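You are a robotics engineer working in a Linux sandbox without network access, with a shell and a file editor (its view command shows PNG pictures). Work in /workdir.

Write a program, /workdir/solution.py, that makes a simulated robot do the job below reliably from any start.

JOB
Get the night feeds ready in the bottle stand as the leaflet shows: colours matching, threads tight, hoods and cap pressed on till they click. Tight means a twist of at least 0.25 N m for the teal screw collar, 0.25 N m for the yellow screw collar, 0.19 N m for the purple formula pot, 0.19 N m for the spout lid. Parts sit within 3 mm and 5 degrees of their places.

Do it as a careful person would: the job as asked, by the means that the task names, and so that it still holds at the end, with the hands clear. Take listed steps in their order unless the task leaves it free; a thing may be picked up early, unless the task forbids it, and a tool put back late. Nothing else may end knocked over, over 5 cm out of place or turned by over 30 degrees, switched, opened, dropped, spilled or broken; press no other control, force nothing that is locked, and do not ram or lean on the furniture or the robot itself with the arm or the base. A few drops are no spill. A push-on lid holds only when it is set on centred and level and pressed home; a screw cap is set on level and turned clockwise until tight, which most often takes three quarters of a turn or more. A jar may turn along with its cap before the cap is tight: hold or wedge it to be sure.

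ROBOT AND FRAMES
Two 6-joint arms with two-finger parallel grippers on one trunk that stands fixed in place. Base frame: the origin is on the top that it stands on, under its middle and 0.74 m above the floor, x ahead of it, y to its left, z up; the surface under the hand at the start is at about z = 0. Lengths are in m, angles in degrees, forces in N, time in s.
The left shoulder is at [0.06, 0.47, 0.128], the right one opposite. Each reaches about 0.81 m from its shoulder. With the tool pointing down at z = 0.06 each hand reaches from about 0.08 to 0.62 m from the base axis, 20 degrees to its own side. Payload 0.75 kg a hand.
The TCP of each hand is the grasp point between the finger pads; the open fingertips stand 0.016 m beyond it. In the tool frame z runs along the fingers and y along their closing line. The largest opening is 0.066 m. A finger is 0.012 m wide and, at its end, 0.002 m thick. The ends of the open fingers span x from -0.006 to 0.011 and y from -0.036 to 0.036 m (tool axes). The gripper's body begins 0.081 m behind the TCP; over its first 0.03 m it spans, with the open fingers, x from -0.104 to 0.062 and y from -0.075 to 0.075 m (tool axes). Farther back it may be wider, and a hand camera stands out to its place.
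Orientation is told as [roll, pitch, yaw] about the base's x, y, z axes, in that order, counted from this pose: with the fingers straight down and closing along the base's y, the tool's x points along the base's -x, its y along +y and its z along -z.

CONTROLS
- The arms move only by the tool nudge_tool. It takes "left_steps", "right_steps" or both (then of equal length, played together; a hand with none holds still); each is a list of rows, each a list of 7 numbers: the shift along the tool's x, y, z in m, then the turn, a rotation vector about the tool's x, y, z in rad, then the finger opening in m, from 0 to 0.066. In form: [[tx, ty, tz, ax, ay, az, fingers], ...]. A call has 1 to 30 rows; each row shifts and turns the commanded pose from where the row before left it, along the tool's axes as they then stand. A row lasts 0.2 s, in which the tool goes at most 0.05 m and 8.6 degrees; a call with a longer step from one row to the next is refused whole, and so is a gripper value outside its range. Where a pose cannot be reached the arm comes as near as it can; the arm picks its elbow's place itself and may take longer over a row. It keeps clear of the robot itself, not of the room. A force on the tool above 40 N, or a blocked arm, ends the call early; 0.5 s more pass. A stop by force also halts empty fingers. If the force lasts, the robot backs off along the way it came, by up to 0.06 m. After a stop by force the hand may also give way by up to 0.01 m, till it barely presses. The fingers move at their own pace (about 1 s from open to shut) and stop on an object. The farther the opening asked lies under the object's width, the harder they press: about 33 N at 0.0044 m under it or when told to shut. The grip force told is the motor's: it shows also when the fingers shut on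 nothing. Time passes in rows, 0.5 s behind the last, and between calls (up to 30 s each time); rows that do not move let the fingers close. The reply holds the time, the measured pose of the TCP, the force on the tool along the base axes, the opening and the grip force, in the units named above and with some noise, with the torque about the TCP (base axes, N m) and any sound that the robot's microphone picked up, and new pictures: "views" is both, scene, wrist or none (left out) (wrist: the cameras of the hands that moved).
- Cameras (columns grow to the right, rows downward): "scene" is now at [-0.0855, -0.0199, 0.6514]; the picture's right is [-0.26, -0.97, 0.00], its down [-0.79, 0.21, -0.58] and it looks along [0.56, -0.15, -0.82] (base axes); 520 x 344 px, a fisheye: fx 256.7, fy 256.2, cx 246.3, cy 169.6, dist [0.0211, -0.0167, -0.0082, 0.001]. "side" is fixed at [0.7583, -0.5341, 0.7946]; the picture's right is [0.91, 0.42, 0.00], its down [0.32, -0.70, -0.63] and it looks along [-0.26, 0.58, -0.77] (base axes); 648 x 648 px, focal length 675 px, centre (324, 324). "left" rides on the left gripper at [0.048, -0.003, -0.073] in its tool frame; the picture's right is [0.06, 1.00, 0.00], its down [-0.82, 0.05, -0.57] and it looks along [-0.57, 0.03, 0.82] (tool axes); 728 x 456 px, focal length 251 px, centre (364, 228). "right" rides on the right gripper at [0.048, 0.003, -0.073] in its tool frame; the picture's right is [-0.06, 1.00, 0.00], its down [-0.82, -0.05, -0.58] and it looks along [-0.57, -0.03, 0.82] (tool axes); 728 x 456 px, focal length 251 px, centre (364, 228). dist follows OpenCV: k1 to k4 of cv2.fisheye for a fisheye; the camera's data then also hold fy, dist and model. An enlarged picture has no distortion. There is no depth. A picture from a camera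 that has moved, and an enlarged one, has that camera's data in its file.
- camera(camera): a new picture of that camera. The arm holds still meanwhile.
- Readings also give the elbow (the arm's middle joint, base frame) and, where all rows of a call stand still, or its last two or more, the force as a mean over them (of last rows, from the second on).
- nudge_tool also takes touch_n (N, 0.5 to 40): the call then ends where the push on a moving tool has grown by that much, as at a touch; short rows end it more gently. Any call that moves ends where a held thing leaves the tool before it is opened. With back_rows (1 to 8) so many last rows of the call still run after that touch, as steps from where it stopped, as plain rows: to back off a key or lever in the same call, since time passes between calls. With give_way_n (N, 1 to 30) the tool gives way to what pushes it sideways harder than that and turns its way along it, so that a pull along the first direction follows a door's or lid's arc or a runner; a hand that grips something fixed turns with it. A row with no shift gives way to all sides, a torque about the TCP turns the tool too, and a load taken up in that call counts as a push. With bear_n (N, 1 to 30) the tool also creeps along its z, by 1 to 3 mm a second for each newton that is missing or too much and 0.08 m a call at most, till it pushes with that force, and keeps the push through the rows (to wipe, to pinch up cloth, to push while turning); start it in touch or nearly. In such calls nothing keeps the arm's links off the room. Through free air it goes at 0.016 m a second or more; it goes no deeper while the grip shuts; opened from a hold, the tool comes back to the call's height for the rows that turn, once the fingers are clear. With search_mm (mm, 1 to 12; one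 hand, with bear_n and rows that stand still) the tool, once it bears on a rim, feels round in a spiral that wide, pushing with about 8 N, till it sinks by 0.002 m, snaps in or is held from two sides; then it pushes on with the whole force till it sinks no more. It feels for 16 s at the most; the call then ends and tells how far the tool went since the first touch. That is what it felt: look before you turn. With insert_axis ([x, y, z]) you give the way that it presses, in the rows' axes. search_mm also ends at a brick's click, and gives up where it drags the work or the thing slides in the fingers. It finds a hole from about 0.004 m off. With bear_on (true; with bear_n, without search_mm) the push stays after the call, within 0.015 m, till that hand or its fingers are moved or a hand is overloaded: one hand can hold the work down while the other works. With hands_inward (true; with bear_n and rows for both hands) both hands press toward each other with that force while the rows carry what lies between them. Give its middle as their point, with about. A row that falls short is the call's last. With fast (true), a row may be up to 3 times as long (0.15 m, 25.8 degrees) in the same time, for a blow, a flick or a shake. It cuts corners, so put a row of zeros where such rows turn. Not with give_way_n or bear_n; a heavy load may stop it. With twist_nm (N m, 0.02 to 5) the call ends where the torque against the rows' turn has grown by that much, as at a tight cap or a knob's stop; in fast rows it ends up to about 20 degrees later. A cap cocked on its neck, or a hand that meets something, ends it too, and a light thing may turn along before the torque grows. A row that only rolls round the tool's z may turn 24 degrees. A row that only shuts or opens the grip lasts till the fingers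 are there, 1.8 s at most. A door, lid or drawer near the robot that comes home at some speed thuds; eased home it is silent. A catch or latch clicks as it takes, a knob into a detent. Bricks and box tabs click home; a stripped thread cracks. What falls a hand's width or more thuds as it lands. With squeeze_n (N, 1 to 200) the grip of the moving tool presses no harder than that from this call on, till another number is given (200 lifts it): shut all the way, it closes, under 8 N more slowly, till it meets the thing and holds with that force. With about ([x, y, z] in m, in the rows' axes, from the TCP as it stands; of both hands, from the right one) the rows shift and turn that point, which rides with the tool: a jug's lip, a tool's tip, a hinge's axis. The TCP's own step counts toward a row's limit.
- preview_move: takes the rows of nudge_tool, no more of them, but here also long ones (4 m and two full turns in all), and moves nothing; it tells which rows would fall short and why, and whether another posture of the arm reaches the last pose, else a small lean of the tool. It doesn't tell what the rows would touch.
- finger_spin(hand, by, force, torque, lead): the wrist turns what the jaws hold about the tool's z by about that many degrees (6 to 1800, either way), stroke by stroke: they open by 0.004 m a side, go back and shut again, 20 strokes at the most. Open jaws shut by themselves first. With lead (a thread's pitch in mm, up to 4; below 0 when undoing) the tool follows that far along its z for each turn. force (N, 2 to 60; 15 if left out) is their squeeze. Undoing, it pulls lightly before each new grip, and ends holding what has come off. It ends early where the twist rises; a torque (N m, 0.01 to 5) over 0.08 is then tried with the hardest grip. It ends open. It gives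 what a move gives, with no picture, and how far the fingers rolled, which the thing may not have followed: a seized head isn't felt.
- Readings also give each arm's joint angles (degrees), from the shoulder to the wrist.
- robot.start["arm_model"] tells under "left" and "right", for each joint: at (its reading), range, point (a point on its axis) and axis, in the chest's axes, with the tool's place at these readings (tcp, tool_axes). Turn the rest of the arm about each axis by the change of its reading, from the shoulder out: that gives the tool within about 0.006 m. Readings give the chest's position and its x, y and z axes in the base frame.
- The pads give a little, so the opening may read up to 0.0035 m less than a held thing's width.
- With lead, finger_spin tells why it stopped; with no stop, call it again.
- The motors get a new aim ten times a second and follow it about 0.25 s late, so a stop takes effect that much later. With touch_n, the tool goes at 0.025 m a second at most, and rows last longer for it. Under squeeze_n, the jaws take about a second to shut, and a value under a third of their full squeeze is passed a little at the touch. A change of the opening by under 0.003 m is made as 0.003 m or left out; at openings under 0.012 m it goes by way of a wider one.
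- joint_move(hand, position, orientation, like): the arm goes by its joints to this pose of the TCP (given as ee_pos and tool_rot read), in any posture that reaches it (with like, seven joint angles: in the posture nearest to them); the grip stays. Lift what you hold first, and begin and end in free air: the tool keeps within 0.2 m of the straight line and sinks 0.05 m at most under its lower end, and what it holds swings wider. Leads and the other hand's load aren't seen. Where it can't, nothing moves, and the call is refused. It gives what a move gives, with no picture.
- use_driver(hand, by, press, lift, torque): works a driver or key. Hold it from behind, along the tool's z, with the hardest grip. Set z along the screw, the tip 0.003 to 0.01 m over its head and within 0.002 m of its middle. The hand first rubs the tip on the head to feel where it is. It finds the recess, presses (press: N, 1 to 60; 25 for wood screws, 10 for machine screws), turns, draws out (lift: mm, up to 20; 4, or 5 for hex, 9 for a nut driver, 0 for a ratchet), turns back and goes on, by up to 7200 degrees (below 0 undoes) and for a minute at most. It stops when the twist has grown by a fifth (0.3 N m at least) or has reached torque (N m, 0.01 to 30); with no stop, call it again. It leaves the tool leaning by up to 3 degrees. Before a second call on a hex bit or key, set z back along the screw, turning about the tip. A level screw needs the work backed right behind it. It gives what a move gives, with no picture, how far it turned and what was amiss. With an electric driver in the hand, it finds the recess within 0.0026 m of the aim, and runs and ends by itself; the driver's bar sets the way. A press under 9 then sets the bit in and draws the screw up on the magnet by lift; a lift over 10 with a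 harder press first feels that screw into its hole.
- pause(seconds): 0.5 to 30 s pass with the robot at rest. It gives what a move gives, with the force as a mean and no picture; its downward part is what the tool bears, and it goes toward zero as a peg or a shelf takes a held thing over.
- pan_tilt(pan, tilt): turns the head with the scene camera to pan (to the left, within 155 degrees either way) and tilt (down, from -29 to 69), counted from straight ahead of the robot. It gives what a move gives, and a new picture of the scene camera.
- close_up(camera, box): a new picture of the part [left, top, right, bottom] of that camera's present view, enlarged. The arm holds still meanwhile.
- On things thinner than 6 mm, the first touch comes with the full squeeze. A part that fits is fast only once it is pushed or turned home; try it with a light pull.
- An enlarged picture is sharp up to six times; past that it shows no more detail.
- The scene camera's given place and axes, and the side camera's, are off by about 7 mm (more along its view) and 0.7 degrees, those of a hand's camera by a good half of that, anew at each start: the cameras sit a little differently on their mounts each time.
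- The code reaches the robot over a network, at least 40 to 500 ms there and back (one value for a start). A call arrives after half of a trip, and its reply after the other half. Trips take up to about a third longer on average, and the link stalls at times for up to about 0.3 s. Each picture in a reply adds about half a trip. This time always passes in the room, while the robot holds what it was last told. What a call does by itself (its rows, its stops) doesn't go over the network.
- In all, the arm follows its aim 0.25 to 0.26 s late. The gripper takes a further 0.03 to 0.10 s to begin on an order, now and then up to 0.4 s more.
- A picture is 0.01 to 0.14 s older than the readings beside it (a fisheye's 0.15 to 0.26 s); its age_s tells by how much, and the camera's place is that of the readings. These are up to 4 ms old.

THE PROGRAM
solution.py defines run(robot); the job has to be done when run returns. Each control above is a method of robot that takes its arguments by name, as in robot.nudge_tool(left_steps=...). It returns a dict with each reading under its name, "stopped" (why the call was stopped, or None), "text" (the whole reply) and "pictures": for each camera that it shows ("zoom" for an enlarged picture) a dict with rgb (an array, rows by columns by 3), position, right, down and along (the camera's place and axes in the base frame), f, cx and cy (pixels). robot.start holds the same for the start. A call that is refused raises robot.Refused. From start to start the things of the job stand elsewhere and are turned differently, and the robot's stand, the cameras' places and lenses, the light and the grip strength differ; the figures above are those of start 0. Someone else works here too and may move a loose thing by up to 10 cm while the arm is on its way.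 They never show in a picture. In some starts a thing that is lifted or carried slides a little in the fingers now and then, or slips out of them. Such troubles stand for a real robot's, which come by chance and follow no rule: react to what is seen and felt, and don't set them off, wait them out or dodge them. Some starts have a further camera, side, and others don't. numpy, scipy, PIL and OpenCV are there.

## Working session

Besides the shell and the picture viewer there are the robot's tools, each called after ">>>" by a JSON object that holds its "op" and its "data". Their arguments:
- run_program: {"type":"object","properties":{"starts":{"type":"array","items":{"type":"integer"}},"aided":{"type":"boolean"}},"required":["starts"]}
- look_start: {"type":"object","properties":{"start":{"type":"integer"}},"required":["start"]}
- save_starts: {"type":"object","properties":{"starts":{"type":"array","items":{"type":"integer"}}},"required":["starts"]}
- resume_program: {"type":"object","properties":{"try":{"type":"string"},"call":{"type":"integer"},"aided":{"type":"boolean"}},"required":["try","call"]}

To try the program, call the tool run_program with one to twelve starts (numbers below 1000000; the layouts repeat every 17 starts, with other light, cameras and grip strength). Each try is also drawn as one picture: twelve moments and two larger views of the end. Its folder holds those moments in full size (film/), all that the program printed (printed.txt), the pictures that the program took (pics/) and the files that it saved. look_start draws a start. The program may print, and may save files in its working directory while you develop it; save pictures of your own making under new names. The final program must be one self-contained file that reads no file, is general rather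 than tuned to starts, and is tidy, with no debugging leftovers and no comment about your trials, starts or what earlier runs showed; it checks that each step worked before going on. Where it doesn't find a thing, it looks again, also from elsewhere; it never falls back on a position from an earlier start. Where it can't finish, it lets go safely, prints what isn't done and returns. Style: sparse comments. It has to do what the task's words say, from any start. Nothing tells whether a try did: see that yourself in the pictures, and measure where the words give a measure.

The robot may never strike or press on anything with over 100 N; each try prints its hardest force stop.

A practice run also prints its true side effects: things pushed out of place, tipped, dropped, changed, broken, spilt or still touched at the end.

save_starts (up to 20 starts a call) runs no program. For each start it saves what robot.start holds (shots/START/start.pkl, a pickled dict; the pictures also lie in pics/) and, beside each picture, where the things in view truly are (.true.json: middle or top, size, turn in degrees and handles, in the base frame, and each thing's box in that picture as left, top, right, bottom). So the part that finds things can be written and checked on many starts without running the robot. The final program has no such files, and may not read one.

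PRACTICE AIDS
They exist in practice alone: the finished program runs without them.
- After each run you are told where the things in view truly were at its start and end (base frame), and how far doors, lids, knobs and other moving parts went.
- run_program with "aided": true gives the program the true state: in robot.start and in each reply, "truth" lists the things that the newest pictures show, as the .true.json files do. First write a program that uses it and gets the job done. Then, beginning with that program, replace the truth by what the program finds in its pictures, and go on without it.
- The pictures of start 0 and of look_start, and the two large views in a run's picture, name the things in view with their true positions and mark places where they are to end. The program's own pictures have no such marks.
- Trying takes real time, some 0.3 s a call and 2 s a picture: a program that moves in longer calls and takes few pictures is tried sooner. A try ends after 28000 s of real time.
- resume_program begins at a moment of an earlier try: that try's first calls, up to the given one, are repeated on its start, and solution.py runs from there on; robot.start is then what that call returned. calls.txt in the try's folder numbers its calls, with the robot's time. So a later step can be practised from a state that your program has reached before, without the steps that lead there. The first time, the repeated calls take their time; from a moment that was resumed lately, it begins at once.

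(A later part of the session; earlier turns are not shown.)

```bash
cd /workdir && ls && wc -l src/* solution.py && cat dev/build.sh dev/m.py dev/n.sh
```

```text
dev
pics
runs
shots
solution.py
src
start0
   168 src/a_geometry.py
   137 src/b_shapes.py
   263 src/c_vision.py
   364 src/d_world.py
   240 src/e_arm.py
   222 src/f_plan.py
   379 src/g_hands.py
   129 src/h_job.py
  2018 solution.py
  3920 total
#!/bin/bash
# build.sh final | [RESUME="run label"] build.sh extra1.py extra2.py ...
cd /workdir; if [ "$1" = final ]; then cat src/[a-z]_*.py > solution.py; else (cat src/[a-z]_*.py dev/rec.py; for f in "$@"; do cat dev/$f; done) > solution.py; fi
if [ -n "$RESUME" ]; then python - $RESUME <<'P'
import sys,pickle,base64
l=sys.argv[2]
st=(int(l)-1,pickle.load(open(f'runs/{sys.argv[1]}/est.pkl','rb'))[int(l)]) if l.isdigit() else pickle.load(open(f'runs/{sys.argv[1]}/states.pkl','rb'))[l]
open('solution.py','a').write(f"\nSTATE={base64.b64encode(pickle.dumps(st))!r}\n"); print('resume at call',st[0])
P
fi
cat src/[a-z]_*.py > dev/sol.py; cat src/[a-z]_*.py dev/rec.py > dev/solrec.py; python -m py_compile solution.py && rm -rf __pycache__ && wc -l solution.py
def main(robot):
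    do,wake,recover=Job.do,Hands.wake,Job.recover
    def do2(s,*step):
        snap(f"{step[0]}-{step[1].replace(' ','')}-{s.failures[step]}",s)
        try: do(s,*step)
        except Setback as e: note('SETBACK',step,e); raise
    def rec2(s,w):
        snap(f'rec{REC.n}',s); recover(s,w)
        note('RECOVERED astray',[t.name for t in s.world.astray()],'seats',[(t.name,t.seat.name) for t in s.world.known() if t.seat and not t.fast]); note('   ',report(s.world,[t for t in w if t.T is not None]))
    Job.do,Job.recover=do2,rec2
    if STATE:
        job=restore(); Hands.wake=lambda s:None
        for t in job.world.things: t.below,t.touch,t.rest,t.home=SEATS.get(t.kind,(None,0,0,0))
        if FIRST: FIRST(job)
    else: job=Job(robot)
    job.work(); job.report()
FIRST=None
#!/bin/bash
d=${1:-$(ls /workdir/runs | tail -1)}; sed -E 's/^ *([0-9]+) +[0-9.]+ /\1 /; s/  +/ /g' /workdir/runs/$d/notes.txt | cut -c1-${2:-190}
```

```bash
cd /workdir && cat src/g_hands.py
```

```text
# ---------------------------------------------------------------- handling

SQUEEZE = {"teat": 3, "vent": 15}
HARDEST = 200
BENCH = np.array([0.39, 0.01, 0.0])

# Left arm poses (x, y, z, azimuth, tilt) from which its camera overlooks its half of the table.
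HOME = (0.36, 0.55, 0.28, 15, 10)
LOOKOUTS = [(0.37, 0.34, 0.22, -22, 0), (0.45, 0.20, 0.24, -50, 30), (0.44, 0.10, 0.26, -70, 25),
            (0.52, 0.32, 0.22, -10, 20)]


class Hands:
    def __init__(self, robot, world):
        self.world, self.head = world, Head(robot, world)
        self.arms = [Arm(robot, world, hand) for hand in ("left", "right")]
        self.arms[0].other, self.arms[1].other = self.arms[::-1]
        self.planner = Planner(world, self.arms)

    def travel(self, arm, q):
        if arm.adrift:
            arm.resync()
        gap = arm.gap if arm.held else max(arm.gap, arm.opening)
        for margin in (0.022, 0.013, 0.006):
            path = self.planner.route(arm, q, gap, margin)
            if path is not None:
                return arm.follow(path, 0.11 if arm.held else 0.16)
        raise Setback(f"the {arm.hand} arm has no clear way")

    def park(self, arm):
        if np.abs(arm.q - arm.posture(*HOME)).max() > 5 * DEG:
            self.travel(arm, arm.posture(*HOME))

    def wake(self):
        """Clears the head's view, finds the things and fits the arms' errors to them."""
        for arm in self.arms:
            arm.follow([arm.posture(*HOME)], 0.2, rest=0)
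            arm.resync()
        self.survey()
        for arm in self.arms:
            calibrated = False
            for i, lookout in enumerate(LOOKOUTS):
                if i < 2 or not calibrated:
                    self.travel(arm, arm.posture(*lookout))
                    calibrated = calibrated or arm.calibrate()
                    self.world.find([arm.shoot()])
            self.park(arm)

    def survey(self):
        pictures = self.head.survey()
        self.world.find(pictures)
        for picture in pictures:
            self.world.map_table(picture)

    def look_round(self, wanted):
        """Looks from the head, and then from the hands for as long as a wanted thing is astray."""
        for arm in self.arms:
            self.park(arm)
        self.survey()
        for arm in self.arms[::-1]:
            for lookout in LOOKOUTS:
                if set(wanted) & set(self.world.astray()):
                    self.travel(arm, arm.posture(*lookout))
                    self.world.find([arm.shoot()])
            self.park(arm)

    @staticmethod
    def settle(arm, T, point, across, up, tries=4):
        """Brings the tool to T, so that the point is right within these distances."""
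        slack = np.array([across, across, up, 1.5 * DEG, 1.5 * DEG, 4 * DEG])
        carried = apply(inv(arm.tool()), point[None])
        for _ in range(tries):
            point = apply(arm.tool(), carried)[0]
            if norm(arm.miss(T, point, slack)) < 1.2:
                break
            arm.trim_to(T, point, 0.6 * slack)

    def rise_for(self, thing, T):
        """How far a thing at T must go up to be clear of what it sits in or on."""
        tower = [part for part, _ in self.world.tower(thing)]
        tops = [self.world.where(t)[2, 3] + t.shape.height for t in self.world.column(T) if t not in tower]
        return max(max(tops, default=0) - T[2, 3] + 0.012, 0.03)

    def in_sight(self, thing):
        return any(part.seen for part, _ in self.world.tower(thing.root()))

    def approach(self, arm, thing, grasp, spin):
        """Puts the open fingers round the thing."""
        def target():
            return spun(self.world.where(thing), spin) @ grasp.T

        arm.opening, arm.grasp = grasp.opening, grasp
        self.travel(arm, arm.solve(along(target(), -BACK_OFF)))
        arm.look()
        if not self.in_sight(thing):
            thing.root().missed = True
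            raise Setback(f"the {thing.name} is not where it was")
        arm.glide(along(target(), -0.5 * BACK_OFF), 0.06)
        arm.look()
        if not self.in_sight(thing) and thing.missed:
            raise Setback(f"the {thing.name} has been moved")
        self.settle(arm, along(target(), -0.5 * BACK_OFF), arm.tool()[:3, 3], 2.5 * MM, 4 * MM, 2)
        arm.glide(target())
        arm.look()
        self.settle(arm, target(), arm.tool()[:3, 3], 1.5 * MM, 1.3 * MM)

    @staticmethod
    def close_on(arm, thing, force):
        width = arm.grasp.width
        arm.grip(0.0 if force == HARDEST else max(width - 9 * MM, 0), squeeze_n=force)
        if not max(width - 6 * MM, width / 2) < arm.gap < width + 3 * MM:
            raise Setback(f"the fingers did not close on the {thing.name}")

    def off_centre(self, arm, thing):
        """How far the thing's axis lies from the middle between the fingers, in the tool frame."""
        T = inv(arm.tool()) @ self.world.where(thing)
        return (T[:3, 3] + T[:3, 2] * ((FINGERTIP - T[:3, 3]) @ T[:3, 2])) * [0, 1, 0]

    def take(self, arm, thing, force):
        self.close_on(arm, thing, force)
        T = moved(inv(arm.tool()) @ self.world.where(thing), -self.off_centre(arm, thing))
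        self.world.put(thing, T, 0, arm)
        self.world.loosen(thing, 0.5 * MM, 0.5 * MM, 1.5 * DEG)
        arm.held, thing.seat = thing, None

    def pick(self, arm, thing, grasp, spin):
        rise = self.rise_for(thing, self.world.where(thing))
        self.approach(arm, thing, grasp, spin)
        self.take(arm, thing, SQUEEZE.get(thing.kind, 25))
        arm.glide(moved(arm.tool(), UP * rise), 0.05)
        self.check_hold(arm)

    def check_hold(self, arm):
        """Sees that the thing is still in the fingers, and how far it has slid in them."""
        thing = arm.held
        self.world.loosen(thing, 0.3 * MM, 0.3 * MM, 0.7 * DEG)
        picture = arm.look()
        if arm.gap < max(arm.grasp.width - 7 * MM, arm.grasp.width / 2):
            arm.lose()
            raise Setback(f"the {thing.name} slipped out")
        if not self.in_sight(thing):
            self.world.loosen(thing, 3 * MM, 4 * MM, 8 * DEG)
            self.world.observe(picture)

    def bring(self, arm, goal):
        """The tool's pose that has the held thing at the goal, turned as little as can be."""
        return spun_like(goal, self.world.where(arm.held)) @ inv(arm.held.T)

    def let_go(self, arm):
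        thing, arm.held = arm.held, None
        self.world.detach(thing, 1.5 * MM)
        arm.grip(arm.grasp.opening)

    def withdraw(self, arm, thing):
        """Backs off with the open fingers clear of the thing, which a touch would drag along."""
        arm.look()
        centred = arm.tool() @ pose(p=np.clip(self.off_centre(arm, thing), -6 * MM, 6 * MM))
        self.settle(arm, centred, arm.tool()[:3, 3], (arm.gap - arm.grasp.width) / 5, 5 * MM, 2)
        arm.glide(along(centred, -BACK_OFF), 0.06)
        arm.look()

    def lower(self, arm, spin, place):
        """Carries the held thing over its place, a seat or a pose on the table, and sets it down."""
        thing, world = arm.held, self.world
        seated = isinstance(place, Thing)

        def goal(height=0.0):
            return moved(self.goal(thing, place), UP * height)

        def settle(height, across, up, tries=4):
            self.settle(arm, self.bring(arm, goal(height)), world.where(thing)[:3, 3], across, up, tries)

        def short():
            return world.where(thing)[2, 3] - goal()[2, 3]

        rise = self.rise_for(thing, goal())
        tool = spun(goal(rise), spin) @ arm.grasp.T
        self.travel(arm, arm.solve(spun_like(goal(rise), tool @ thing.T) @ inv(thing.T)))
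        self.check_hold(arm)
        if seated and place.root().missed and not any(other.seen for other in world.column(goal())
                                                      if not other.gripped()):
            raise Setback(f"the {place.name} is not where it was")
        settle(rise, 2.5 * MM, 3 * MM)
        entry = seated * (thing.touch - thing.rest) + 6 * MM
        for _ in range(3):
            arm.glide(self.bring(arm, goal(entry)))
            self.check_hold(arm)
            settle(entry, 0.8 * MM, 3 * MM)
            arm.glide(self.bring(arm, goal(-2 * MM)), 0.025)
            self.check_hold(arm)
            if short() > 1.5 * MM:
                arm.follow([arm.solve(self.bring(arm, goal()))], 0.025, wrench=np.r_[-3 * UP, 0, 0, 0])
                self.check_hold(arm)
            if short() < 3 * MM:
                return
        raise Setback(f"the {thing.name} does not go down")

    def goal(self, thing, place):
        return along(self.world.where(place), thing.rest) if isinstance(place, Thing) else place

    def free_spots(self, thing, near):
        """Places on the bare table, those that are roomy and near first."""
        spots = np.mgrid[0.36:0.441:0.02, -0.3:0.301:0.02, 0:1].reshape(3, -1).T
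        disc = np.mgrid[-0.05:0.051:0.005, -0.05:0.051:0.005, 0:1].reshape(3, -1).T
        disc = disc[norm(disc) < (thing.shape.bound if thing.kind == "vent" else thing.shape.radius) + 8 * MM]
        bare = self.world.bare(spots[:, None] + disc).mean(1)
        others = np.array([self.world.where(t)[:3, 3] for t in self.world.known() if t.root() is not thing])
        room = np.minimum(cdist(spots[:, :2], others[:, :2]).min(1), 0.13)
        return spots[np.argsort(5 * norm(spots - near) - 2 * bare - 10 * room)]

    def stops(self, thing, side):
        """Poses for setting the thing down: first where both arms reach, then more to one side."""
        for near in (BENCH, BENCH + [0, math.copysign(0.2, side), 0]):
            spot = self.free_spots(thing, near)[0] - UP * TRAY_FLOOR
            yield [moved(rest, spot - [1, 1, 0] * (rest[:3, :3] @ thing.shape.middle))
                   for rest in thing.rests(False)[thing.kind == "vent"::2]]

    def plan(self, thing, place):
        """The first leg on the way to the place: merit, arm, grasp, spins, and where it ends."""
        grasps, T = self.planner.grasps(thing), self.world.where(thing)

        def tables(T):
            return [self.planner.table(arm, thing, T, grasps, self.rise_for(thing, T)) for arm in self.arms]

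        def legs(firsts, lasts):
            for arm, first, last in zip(self.arms, firsts, lasts):
                merit = np.minimum(first.max(1), last.max(1)) + 0.3 * (first.max(1) + last.max(1))
                merit += [grasp.merit for grasp in grasps]
                i = merit.argmax()
                yield merit[i], arm, grasps[i], SPINS[first[i].argmax()], SPINS[last[i].argmax()]

        picks, places = tables(T), tables(self.goal(thing, place))
        plans = [leg + (place,) for leg in legs(picks, places)]
        for rests in self.stops(thing, T[1, 3]):
            for rest in rests if max(plan[0] for plan in plans) < 11 else []:
                stops = tables(rest)
                onward = max(leg[0] for leg in legs(stops, places))
                plans += [(0.8 * min(leg[0], onward) + 0.1 * (leg[0] + onward) - 4,) + leg[1:] + (rest,)
                          for leg in legs(picks, stops)]
        return max(plans, key=lambda plan: plan[0])

    def set_down(self, arm, spin, place):
        thing = arm.held
        self.lower(arm, spin, place)
        self.let_go(arm)
        self.withdraw(arm, thing)

    def carry(self, thing, place):
        """Takes the thing to its place, by way of the table if need be."""
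        for _ in range(4):
            merit, arm, grasp, first, last, end = self.plan(thing, place)
            if merit == -np.inf:
                raise Setback(f"the {thing.name} cannot be gripped where it lies")
            self.park(arm.other)
            self.pick(arm, thing, grasp, first)
            self.set_down(arm, last, end)
            if end is place:
                return
        raise Setback(f"the {thing.name} cannot be brought to its place")

    def seat(self, thing, seat):
        self.carry(thing, seat)
        self.sitting = inv(self.world.where(seat)) @ self.world.where(thing)
        if thing.missed and not self.in_sight(thing) or not self.world.sits(thing, seat):
            self.world.loosen(thing, 2 * MM, 2 * MM, 4 * DEG)
            raise Setback(f"the {thing.name} does not sit on the {seat.name}")
        self.world.attach(thing, seat)

    def bench(self, jar, cap):
        """A place on the table where one hand can hold the jar while the other turns the cap."""
        def merit(spot):
            return self.planner.pairing(jar, pose(p=spot), cap, pose(p=spot + UP * cap.rest))[0]

        return pose(p=max(self.free_spots(jar, BENCH)[:6], key=merit))

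    def wind(self, arm, holder, cap, swing, twist):
        """One stroke, in steps after which both hands feel the twist: its angle and the most felt."""
        start, axis = arm.tool(), self.world.where(cap)[:3, 3]
        angle, felt, strained = 0.0, 0.0, 0
        while angle < swing - DEG and felt < twist and strained < 5:
            step = min(15 * DEG if felt < 0.17 else 4 * DEG, swing - angle)
            holder.read(arm.follow(arm.arc(start, axis, -angle, -angle - step, PITCH), 0.1, rest=1,
                                   wrench=np.r_[-4 * UP, 0, 0, 0]))
            now = min(arm.twist(axis), -holder.twist(axis))
            angle, felt, strained = angle + step, max(felt, now), strained + (now > 0.2)
        arm.follow([arm.q], 0.03)
        return -offset(arm.tool() @ inv(start))[5], felt

    def screw(self, cap, jar, tight):
        """One hand holds the jar; the other turns the cap, stroke by stroke, till it is tight."""
        world, twist = self.world, tight + 0.13
        _, holding, turning, swing = self.planner.pairing(jar, world.where(jar), cap, world.where(cap))
        if holding is None:
            raise Setback(f"there is no room to turn the {cap.name}")
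        (holder, *hold), (arm, grasp, spin) = holding, turning
        heading = spun_like(pose(), spun(world.where(cap), spin))

        def target():
            return moved(heading, world.where(cap)[:3, 3]) @ grasp.T

        self.park(arm)
        self.approach(holder, jar, *hold)
        self.take(holder, jar, HARDEST)
        holder.follow([holder.q], 0.03, wrench=np.r_[-3 * UP, 0, 0, 0])
        holder.look()
        self.approach(arm, cap, grasp, spin)
        total = 0.0
        while True:
            self.close_on(arm, cap, HARDEST)
            turned, felt = self.wind(arm, holder, cap, swing, twist)
            holder.read(arm.grip(OPEN))
            total += turned
            cap.T = pose(p=UP * max(cap.T[2, 3] - PITCH * turned / math.tau, cap.home))
            world.loosen(cap, 0, 0.7 * MM, 0)
            if felt >= twist or total > 1200 * DEG:
                break
            holder.read(arm.follow(arm.arc(target(), world.where(cap)[:3, 3], -turned, 0), 0.14))
            arm.look()
            self.settle(arm, target(), arm.tool()[:3, 3], 1.8 * MM, 1.6 * MM, 3)
        self.withdraw(arm, cap)
        self.let_go(holder)
        self.withdraw(holder, jar)
        if felt < twist or cap.T[2, 3] > cap.home + 2 * MM:
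            raise Setback(f"the {cap.name} does not screw home")
        for part, _ in world.tower(jar)[1:]:
            part.fast = True

    def press(self, cap):
        """Presses a cap down with the shut fingers, harder and harder, till it clicks."""
        pokes = [Poke(cap.shape.height + 5 * MM, angle * DEG) for angle in range(20, 56, 5)]
        merits = np.array([self.planner.table(arm, cap, self.world.where(cap), pokes, 0) for arm in self.arms])
        merits += np.array([poke.merit for poke in pokes])[:, None]
        if merits.max() == -np.inf:
            raise Setback(f"there is no room to press the {cap.name}")
        i, j, k = np.unravel_index(merits.argmax(), merits.shape)
        arm, cap.fast = self.arms[i], any(arm.clicked for arm in self.arms)
        if cap.fast:
            return
        self.park(arm.other)
        self.approach(arm, cap, pokes[j], SPINS[k])
        over = spun(self.world.where(cap), SPINS[k]) @ pokes[j].T
        for force in (4, 10, 16, 22, 28, 33):
            if not arm.clicked:
                arm.follow(arm.line(moved(over, -UP * 6 * MM)), 0.02, rest=3, wrench=np.r_[-force * UP, 0, 0, 0])
        cap.fast = arm.clicked
        arm.follow([arm.q], 0.03)
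        arm.glide(moved(over, UP * 0.02))
        self.world.loosen(cap, 0, MM, 0)
        arm.look()
        if not cap.fast:
            raise Setback(f"the {cap.name} does not click")

    def back_away(self, arm):
        """Takes the hand, with what it holds, the clearest short way out of where it is."""
        T, gap = arm.tool(), max(arm.gap, arm.opening)
        ways = [arm.line(moved(T, BACK_OFF * unit(up * UP - back * T[:3, 2])))
                for back, up in ([(0, 1)] if arm.held else [(1, 0), (1, 0.5), (0, 1)])]
        ways = [way for way in ways if leeway(way).min() > -6 * DEG]
        if ways and self.planner.clearance(arm, arm.q[None], gap, laden=bool(arm.held))[0] < 0.025:
            arm.follow(max(ways, key=lambda way: self.planner.clearance(arm, way, gap).mean()), 0.04)

    def free_hands(self):
        """Leaves both hands empty: what one holds in the air is first set down on the table."""
        for arm in sorted(self.arms, key=lambda arm: arm.held is not None):
            thing = arm.held
            if thing and self.world.where(thing)[2, 3] > 3 * MM:
                self.back_away(arm)
                options = [(self.planner.table(arm, thing, rest, [arm.grasp], 0.03)[0], rest)
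                           for rests in self.stops(thing, arm.sign) for rest in rests]
                merits, rest = max(options, key=lambda option: option[0].max())
                self.lower(arm, SPINS[merits.argmax()], rest)
            if thing:
                self.let_go(arm)
                self.withdraw(arm, thing)
            elif arm.grasp and arm.gap < arm.grasp.opening - 3 * MM:
                arm.grip(arm.grasp.opening)
            self.back_away(arm)
```

```bash
cd /workdir && cat src/h_job.py src/e_arm.py
```

```text
# ---------------------------------------------------------------- the job

PARTS = {"ring": "teal pink yellow", "bottle": "teal yellow", "vent": "blue blue", "teat": "cream cream",
         "collar": "teal yellow", "hood": "teal yellow", "base pot": "pink", "top pot": "purple",
         "lid": "white", "cap": "orange", "peg": "grey grey"}
TIGHT = {"collar": 0.25, "top pot": 0.19, "lid": 0.19}
ATTEMPTS = 5

# Two hands have no room at the rings, so each jar is screwed together on the table in front.
STEPS = [("teal", "start"), ("yellow", "start"), ("teal", "vent"), ("yellow", "vent"),
         ("teal", "teat"), ("yellow", "teat"), ("yellow", "collar"), ("yellow", "ring"),
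         ("teal", "collar"), ("teal", "ring"), ("teal", "hood"), ("yellow", "hood"),
         ("pink", "top pot"), ("pink", "lid"), ("pink", "ring"), ("pink", "cap")]


class Job:
    def __init__(self, robot):
        self.world = World()
        self.hands = Hands(robot, self.world)
        things = [Thing(self.world, kind, colour) for kind, colours in PARTS.items() for colour in colours.split()]
        self.jars = {thing.colour: thing for thing in things if thing.below == "ring"}
        self.started, self.benches, self.failures = set(), {}, dict.fromkeys(STEPS, 0)

    def part(self, jar, kind):
        """The part of this kind that sits on the jar."""
        return next((part for part, _ in self.world.tower(jar) if part.kind == kind), None)

    def options(self, jar, kind):
        """The things that could serve as this part of the jar."""
        if self.part(jar, kind):
            return [self.part(jar, kind)]
        return [thing for thing in self.world.things if thing.kind == kind and thing.holder is None
                and (thing.colour == jar.colour or kind in UNMATCHED)]

    def done(self, colour, kind):
        jar = self.jars[colour]
        if kind in ("start", "ring"):
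            return jar.seat is not None or kind == "start" and jar in self.started
        part = self.part(jar, kind)
        return part is not None and (part.fast or kind in ("vent", "teat"))

    def next_step(self):
        """The first step that is still to do, leaving out jars where one has been given up."""
        given_up = set()
        for step in STEPS:
            if step[0] not in given_up and not self.done(*step):
                if self.failures[step] < ATTEMPTS:
                    return step
                given_up.add(step[0])
        return None

    def needs(self, colour, kind):
        jar = self.jars[colour]
        return [jar] + self.options(jar, "ring" if kind == "start" else kind)

    def to_bench(self, jar, cap):
        T, spot = self.world.where(jar), self.benches.get(jar)
        if spot is None or norm((T - spot)[:3, 3]) > 0.015 or tilt_of(T) > 10 * DEG:
            self.benches[jar] = self.hands.bench(jar, cap)
            self.hands.carry(jar, self.benches[jar])

    def choose(self, parts, seat):
        """Of two like parts the one to use now, so that the other is also easy to fit."""
        seats = [other for other in self.world.known() if parts[0].fits(other) and other is not seat
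                 and other.root().below == "ring" and not self.part(other, parts[0].kind)]

        def merit(part):
            pairs = [(part, seat)] + list(zip([other for other in parts if other is not part], seats))
            return sum(weight * max(self.hands.plan(*pair)[0], -20) for weight, pair in zip((1.2, 1), pairs))

        return max(parts, key=merit) if len(parts) > 1 else parts[0]

    def do(self, colour, kind):
        jar, *options = self.needs(colour, kind)
        found = [thing for thing in options if thing.T is not None]
        if jar.T is None or not found:
            raise Setback(f"the {(options[0] if jar.T is not None else jar).name} is not in sight")
        if kind in ("start", "ring"):
            self.hands.seat(jar, found[0])
            self.started.add(jar)
            return
        if kind in TIGHT:
            self.to_bench(jar, found[0])
        elif kind in ("vent", "teat"):
            self.to_bench(self.jars["yellow"], self.options(self.jars["yellow"], "collar")[0])
        if not self.part(jar, kind):
            seat = self.part(jar, found[0].below)
            for arm in self.hands.arms:
                arm.clicked = False
            self.hands.seat(self.choose([thing for thing in found if not thing.missed] or found, seat), seat)
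        if kind in TIGHT:
            self.hands.screw(self.part(jar, kind), jar, TIGHT[kind])
        elif kind in ("hood", "cap"):
            self.hands.press(self.part(jar, kind))

    def recover(self, wanted):
        for _ in range(ATTEMPTS):
            try:
                self.hands.free_hands()
                return self.hands.look_round(wanted)
            except Setback as setback:
                print(f"While starting afresh, {setback}.")

    def work(self):
        self.hands.wake()
        while step := self.next_step():
            self.hands.planner.whim = 0.7 * self.failures[step]
            wanted = self.needs(*step)
            try:
                self.do(*step)
            except Setback as setback:
                print(f"{setback}; looking again.".capitalize())
                self.failures[step] += 1
                self.recover(wanted)
            if self.next_step() is None:
                self.recover([])

    def report(self):
        undone = [f"{kind} for the {self.jars[colour].name}" for colour, kind in STEPS
                  if kind != "start" and not self.done(colour, kind)]
        print("Not done: " + ", ".join(undone) + "." if undone else "The night feeds are ready.")


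def run(robot):
    job = Job(robot)
    job.work()
    job.report()
# ---------------------------------------------------------------- the robot

OPEN = 0.066
STIFFNESS = np.array([43, 265, 227, 10.4, 37.1, 10.4])
FRICTION = DEG * np.array([0.28, 0, 0.4, 0.12, 0.08, 0.25])
NOTICED = DEG * np.array([0.03, 0.04, 0.06, 0.1, 0.08, 0.15])
WANDER = np.r_[[0.7 * MM] * 3, [0.15 * DEG] * 3]


class Setback(Exception):
    """A step did not work out; it may when it is tried afresh."""


class Head:
    def __init__(self, robot, world):
        self.robot, self.balance = robot, 1.0
        self.at = world.allot([6 * MM] * 3 + [0.7 * DEG] * 3)
        self.swell = world.allot([0.2], -0.3)
        self.whole = None

    def view(self, x, told):
        error = x[..., self.at]
        return pose(rot(error[..., 3:]) @ told[:3, :3], told[:3, 3] + error[..., :3])

    def zoom(self, point, half_angle):
        if self.whole is None:
            self.whole = Picture(self.robot.pan_tilt(pan=0, tilt=45)["pictures"]["scene"], self)
        whole = self.whole
        ray = unit(apply(inv(whole.told), np.array([point]))[0])
        half = whole.f * half_angle
        centre = whole.centre + whole.f * math.acos(ray[2]) * unit(ray[:2])
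        centre = np.clip(centre, half, whole.size - half)
        box = [int(v) for v in np.r_[centre - half, centre + half]]
        return self.robot.close_up(camera="scene", box=box)["pictures"]["zoom"]

    def survey(self):
        shots = [self.zoom([0.5, y, 0.03], 13 * DEG) for y in (0.04, 0.35, -0.27)]
        if np.isscalar(self.balance):
            self.balance = white_balance([Picture(shot, self) for shot in shots])
        return [Picture(shot, self) for shot in shots]


class Arm:
    """q holds the joint angles as the motors read them; the world's state makes them true."""

    def __init__(self, robot, world, hand):
        self.robot, self.world, self.hand = robot, world, hand
        self.sign = 1 if hand == "left" else -1
        self.shoulder = np.array([0.06, 0.47 * self.sign, 0.128])
        self.at = world.allot(np.r_[DEG * np.array([2, 2, 2, 4, 2, 2]), 0.5, 0.5, 1.0,
                                    [4 * MM] * 3, 0.4 * DEG, 0.4 * DEG, 0,
                                    [0.5 * MM] * 3, [0.3 * DEG] * 3, WANDER])
        world.x[self.at[7]] = 1.0
        self.swell = world.allot([0.2], -0.3)
        self.balance, self.held, self.grasp, self.other = 1.0, None, None, None
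        self.q = ik(self.reading(robot.start))
        told = Picture(robot.start["pictures"][hand], self).told
        self.nominal = self.mount = inv(moved(self.reading(robot.start), self.shoulder)) @ told
        self.aim, self.adrift = fk(self.q - droop(self.q)), True
        self.opening, self.gap = OPEN, robot.start[hand + "_finger_gap"]
        self.side, self.trim, self.clicked = np.zeros(6, int), np.zeros((3, 6)), False

    def reading(self, reply):
        R = Rotation.from_euler("xyz", reply[self.hand + "_tool_rot"], degrees=True).as_matrix()
        return pose(R @ R_DOWN, reply[self.hand + "_ee_pos"] - self.shoulder)

    def bend(self, x, q):
        c = x[..., self.at]
        return c[..., :6] + droop(q) * (c[..., 6:9] @ np.eye(6)[[1, 2, 4]])

    def ends(self, x):
        c = x[..., self.at]
        return moved(motion(c[..., 9:15]), self.shoulder), motion(c[..., 15:21] + c[..., 21:27])

    def place(self, x, q=None):
        q = self.q if q is None else q
        base, tip = self.ends(x)
        return base @ fk(q + self.bend(x, q)) @ tip

    def states(self):
        return self.at

    def view(self, x, told):
        return self.place(x) @ self.mount

    def tool(self, q=None):
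        return self.place(self.world.x, q)

    def solve(self, T):
        base, tip = self.ends(self.world.x)
        real = ik(inv(base) @ T @ inv(tip))
        q = real - self.bend(self.world.x, real)
        q = real - self.bend(self.world.x, q)
        return np.where(real[..., 2:3] > ELBOW_BEND + 6 * DEG, q, real)

    def arrive(self, q):
        self.world.fade(self.at[21:], WANDER, math.exp(-np.abs(q - self.q).sum() / (60 * DEG)))
        self.q = q

    def read(self, reply):
        self.arrive(ik(self.reading(reply)))
        self.gap, self.reply = reply[self.hand + "_finger_gap"], reply
        self.clicked |= any(sound in str(reply.get("heard")) for sound in ("snap", "click"))
        return reply

    def shoot(self, data=None):
        picture = Picture(data or self.robot.camera(camera=self.hand)["pictures"][self.hand], self)
        picture.cover_fingers(self.mount, self.gap)
        self.arrive(ik(moved(picture.told @ inv(self.nominal), -self.shoulder)))
        return picture

    def look(self):
        picture = self.shoot()
        self.world.observe(picture)
        return picture

    def calibrate(self):
        """Finds the camera's mount and colour cast; True if the fingers showed well enough."""
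        data = self.robot.camera(camera=self.hand)["pictures"][self.hand]
        self.balance = self.balance * white_balance([self.shoot(data)])
        self.mount, support = find_mount(self.shoot(data), self.nominal, self.gap)
        self.world.observe(self.shoot(data))
        return support > 0.55

    def rows(self, joints):
        """Rows that take the commanded pose to that of these joint angles."""
        start, change = self.aim, offset(inv(self.aim) @ fk(joints))
        count = math.ceil(max(norm(change[:3]) / 0.045, norm(change[3:]) / (8 * DEG), 1))
        rows = []
        for i in range(1, count + 1):
            aim = start @ motion(change * i / count)
            rows.append(offset(inv(self.aim) @ aim).tolist() + [self.opening])
            self.aim = aim
        return rows

    def send(self, rows, **options):
        """A stop resets the commanded poses, which are then only roughly known."""
        for i in range(0, len(rows), 30):
            reply = self.read(self.robot.nudge_tool(**{self.hand + "_steps": rows[i:i + 30]}, **options))
            if reply["stopped"]:
                for arm in (self, self.other):
                    arm.read(reply)
                    arm.aim, arm.adrift = fk(arm.q - 0.6 * droop(arm.q)), True
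                if "left the tool" in reply["stopped"] and self.held:
                    self.lose()
                raise Setback(f"the {self.hand} arm {reply['stopped'].split(';')[0]}")
        return reply

    def lose(self):
        thing, self.held = self.held, None
        self.world.detach(thing, 4 * MM)
        thing.missed = True

    def aim_for(self, q, wrench=None):
        """The command that makes the soft, sticky joints rest at q and push with the wrench."""
        sag = droop(q)
        stick = FRICTION + [0, 0.6 * sag[1], 0, 0, 0, 0]
        aim = q - sag + self.side * stick + self.trim[self.side, np.arange(6)]
        return aim if wrench is None else aim + jacobian(q).T @ wrench / STIFFNESS

    def follow(self, path, speed, rest=2, wrench=None, **options):
        """Moves through joint angles, easing in and out."""
        path = np.vstack([self.q, path])
        miles = mileage(path)
        count = math.ceil(miles[-1] / (0.2 * speed) + 0.5)
        shares = np.arange(1, count + 1) / count
        marks = miles[-1] * (shares - 0.12 * np.sin(2 * math.pi * shares))
        rows, anchor = [], self.q
        for q in np.stack([np.interp(marks, miles, angles) for angles in path.T], 1):
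            asked = np.abs(q - anchor) > NOTICED
            self.side = np.where(asked, np.sign(q - anchor), self.side).astype(int)
            anchor = np.where(asked, q, anchor)
            rows += self.rows(self.aim_for(q, wrench))
        return self.send(rows + [[0, 0, 0, 0, 0, 0, self.opening]] * rest, **options)

    def line(self, T):
        start = self.tool()
        count = math.ceil(norm(offset(inv(start) @ T) * [1, 1, 1, 0.2, 0.2, 0.2]) / 0.01 + 0.01)
        return self.solve(blend(start, T, np.arange(1, count + 1) / count))

    def glide(self, T, speed=0.04, **options):
        """Goes straight through free air, and learns from where the joints come to rest."""
        path, start = self.line(T), self.q
        reply = self.follow(path, speed, **options)
        miss = np.clip(path[-1] - self.q, -0.4 * DEG, 0.4 * DEG)
        slid = self.side * (self.q - start) > 0.4 * DEG
        self.trim[self.side, np.arange(6)] += [0.5, 0.5, 0.5, 0.3, 0.2, 0.3] * miss * slid
        self.trim *= 0.95
        return reply

    def arc(self, T, point, start, end, pitch=0.0):
        """Joint angles for the pose T as it swings about the upright through the point."""
        angles = np.linspace(start, end, 2 + int(abs(end - start) / (3 * DEG)))[1:]
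        turns = pose(rot_about(2, angles), point + UP * pitch * angles[:, None] / math.tau)
        return self.solve(turns @ moved(T, -point))

    def twist(self, point):
        """The torque on the tool about the upright through the point."""
        force, torque = self.reply[self.hand + "_ft_force"], self.reply[self.hand + "_wrist_torque"]
        return torque[2] + np.cross(self.tool()[:3, 3] - point, force)[2]

    def miss(self, T, point, slack):
        """Shift and turn that take the tool to T, at a point of the base frame, in units of slack."""
        change = T @ inv(self.tool())
        return np.r_[apply(change, point[None])[0] - point, offset(change)[3:]] / slack

    def trim_to(self, T, point, slack):
        """A small correction, which leaves the sticky big joints alone where the wrist can do it."""
        J, miss = jacobian(self.q), self.miss(T, point, slack)
        J[:3] += np.cross(J[3:].T, point - self.tool()[:3, 3]).T
        J, options = J / slack[:, None], []
        for free in itertools.product((0, 1), (0, 1), (0, 1), (1,), (1,), (1,)):
            A = J * free
            step = np.linalg.solve(A.T @ A + np.eye(6) / (4 * DEG) ** 2, A.T @ miss)
            effort = np.where(step * self.side > 0, 0.5, 1.5) @ (np.array(free) * [0.5, 1, 1, 0, 0, 0])
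            options.append((((miss - A @ step) ** 2).sum() + effort, step))
        step = min(options, key=lambda option: option[0])[1]
        self.side[step == 0] = 0
        return self.follow([self.q + step], 0.03)

    def resync(self):
        """A joint move to where the arm is, which makes the commanded pose known again."""
        T = fk(self.q - droop(self.q))
        rpy = Rotation.from_matrix(T[:3, :3] @ R_DOWN).as_euler("xyz", degrees=True)
        try:
            self.read(self.robot.joint_move(
                hand=self.hand, position=(T[:3, 3] + self.shoulder).tolist(), orientation=rpy.tolist(),
                like=np.insert(self.q * MIRROR[self.hand] / DEG, 2, 0).tolist()))
        except self.robot.Refused:
            return
        self.aim, self.side, self.adrift = T, np.zeros(6, int), bool(self.reply["stopped"])

    def grip(self, opening, **options):
        self.opening = opening
        return self.send([[0, 0, 0, 0, 0, 0, opening]], **options)

    def posture(self, x, y, z, azimuth, tilt):
        """Joint angles for a pose given for the left arm and mirrored for the right."""
        T = pose(lean(self.sign * azimuth * DEG, tilt * DEG), (x, self.sign * y, z))
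        return ik(moved(T, -self.shoulder))
```

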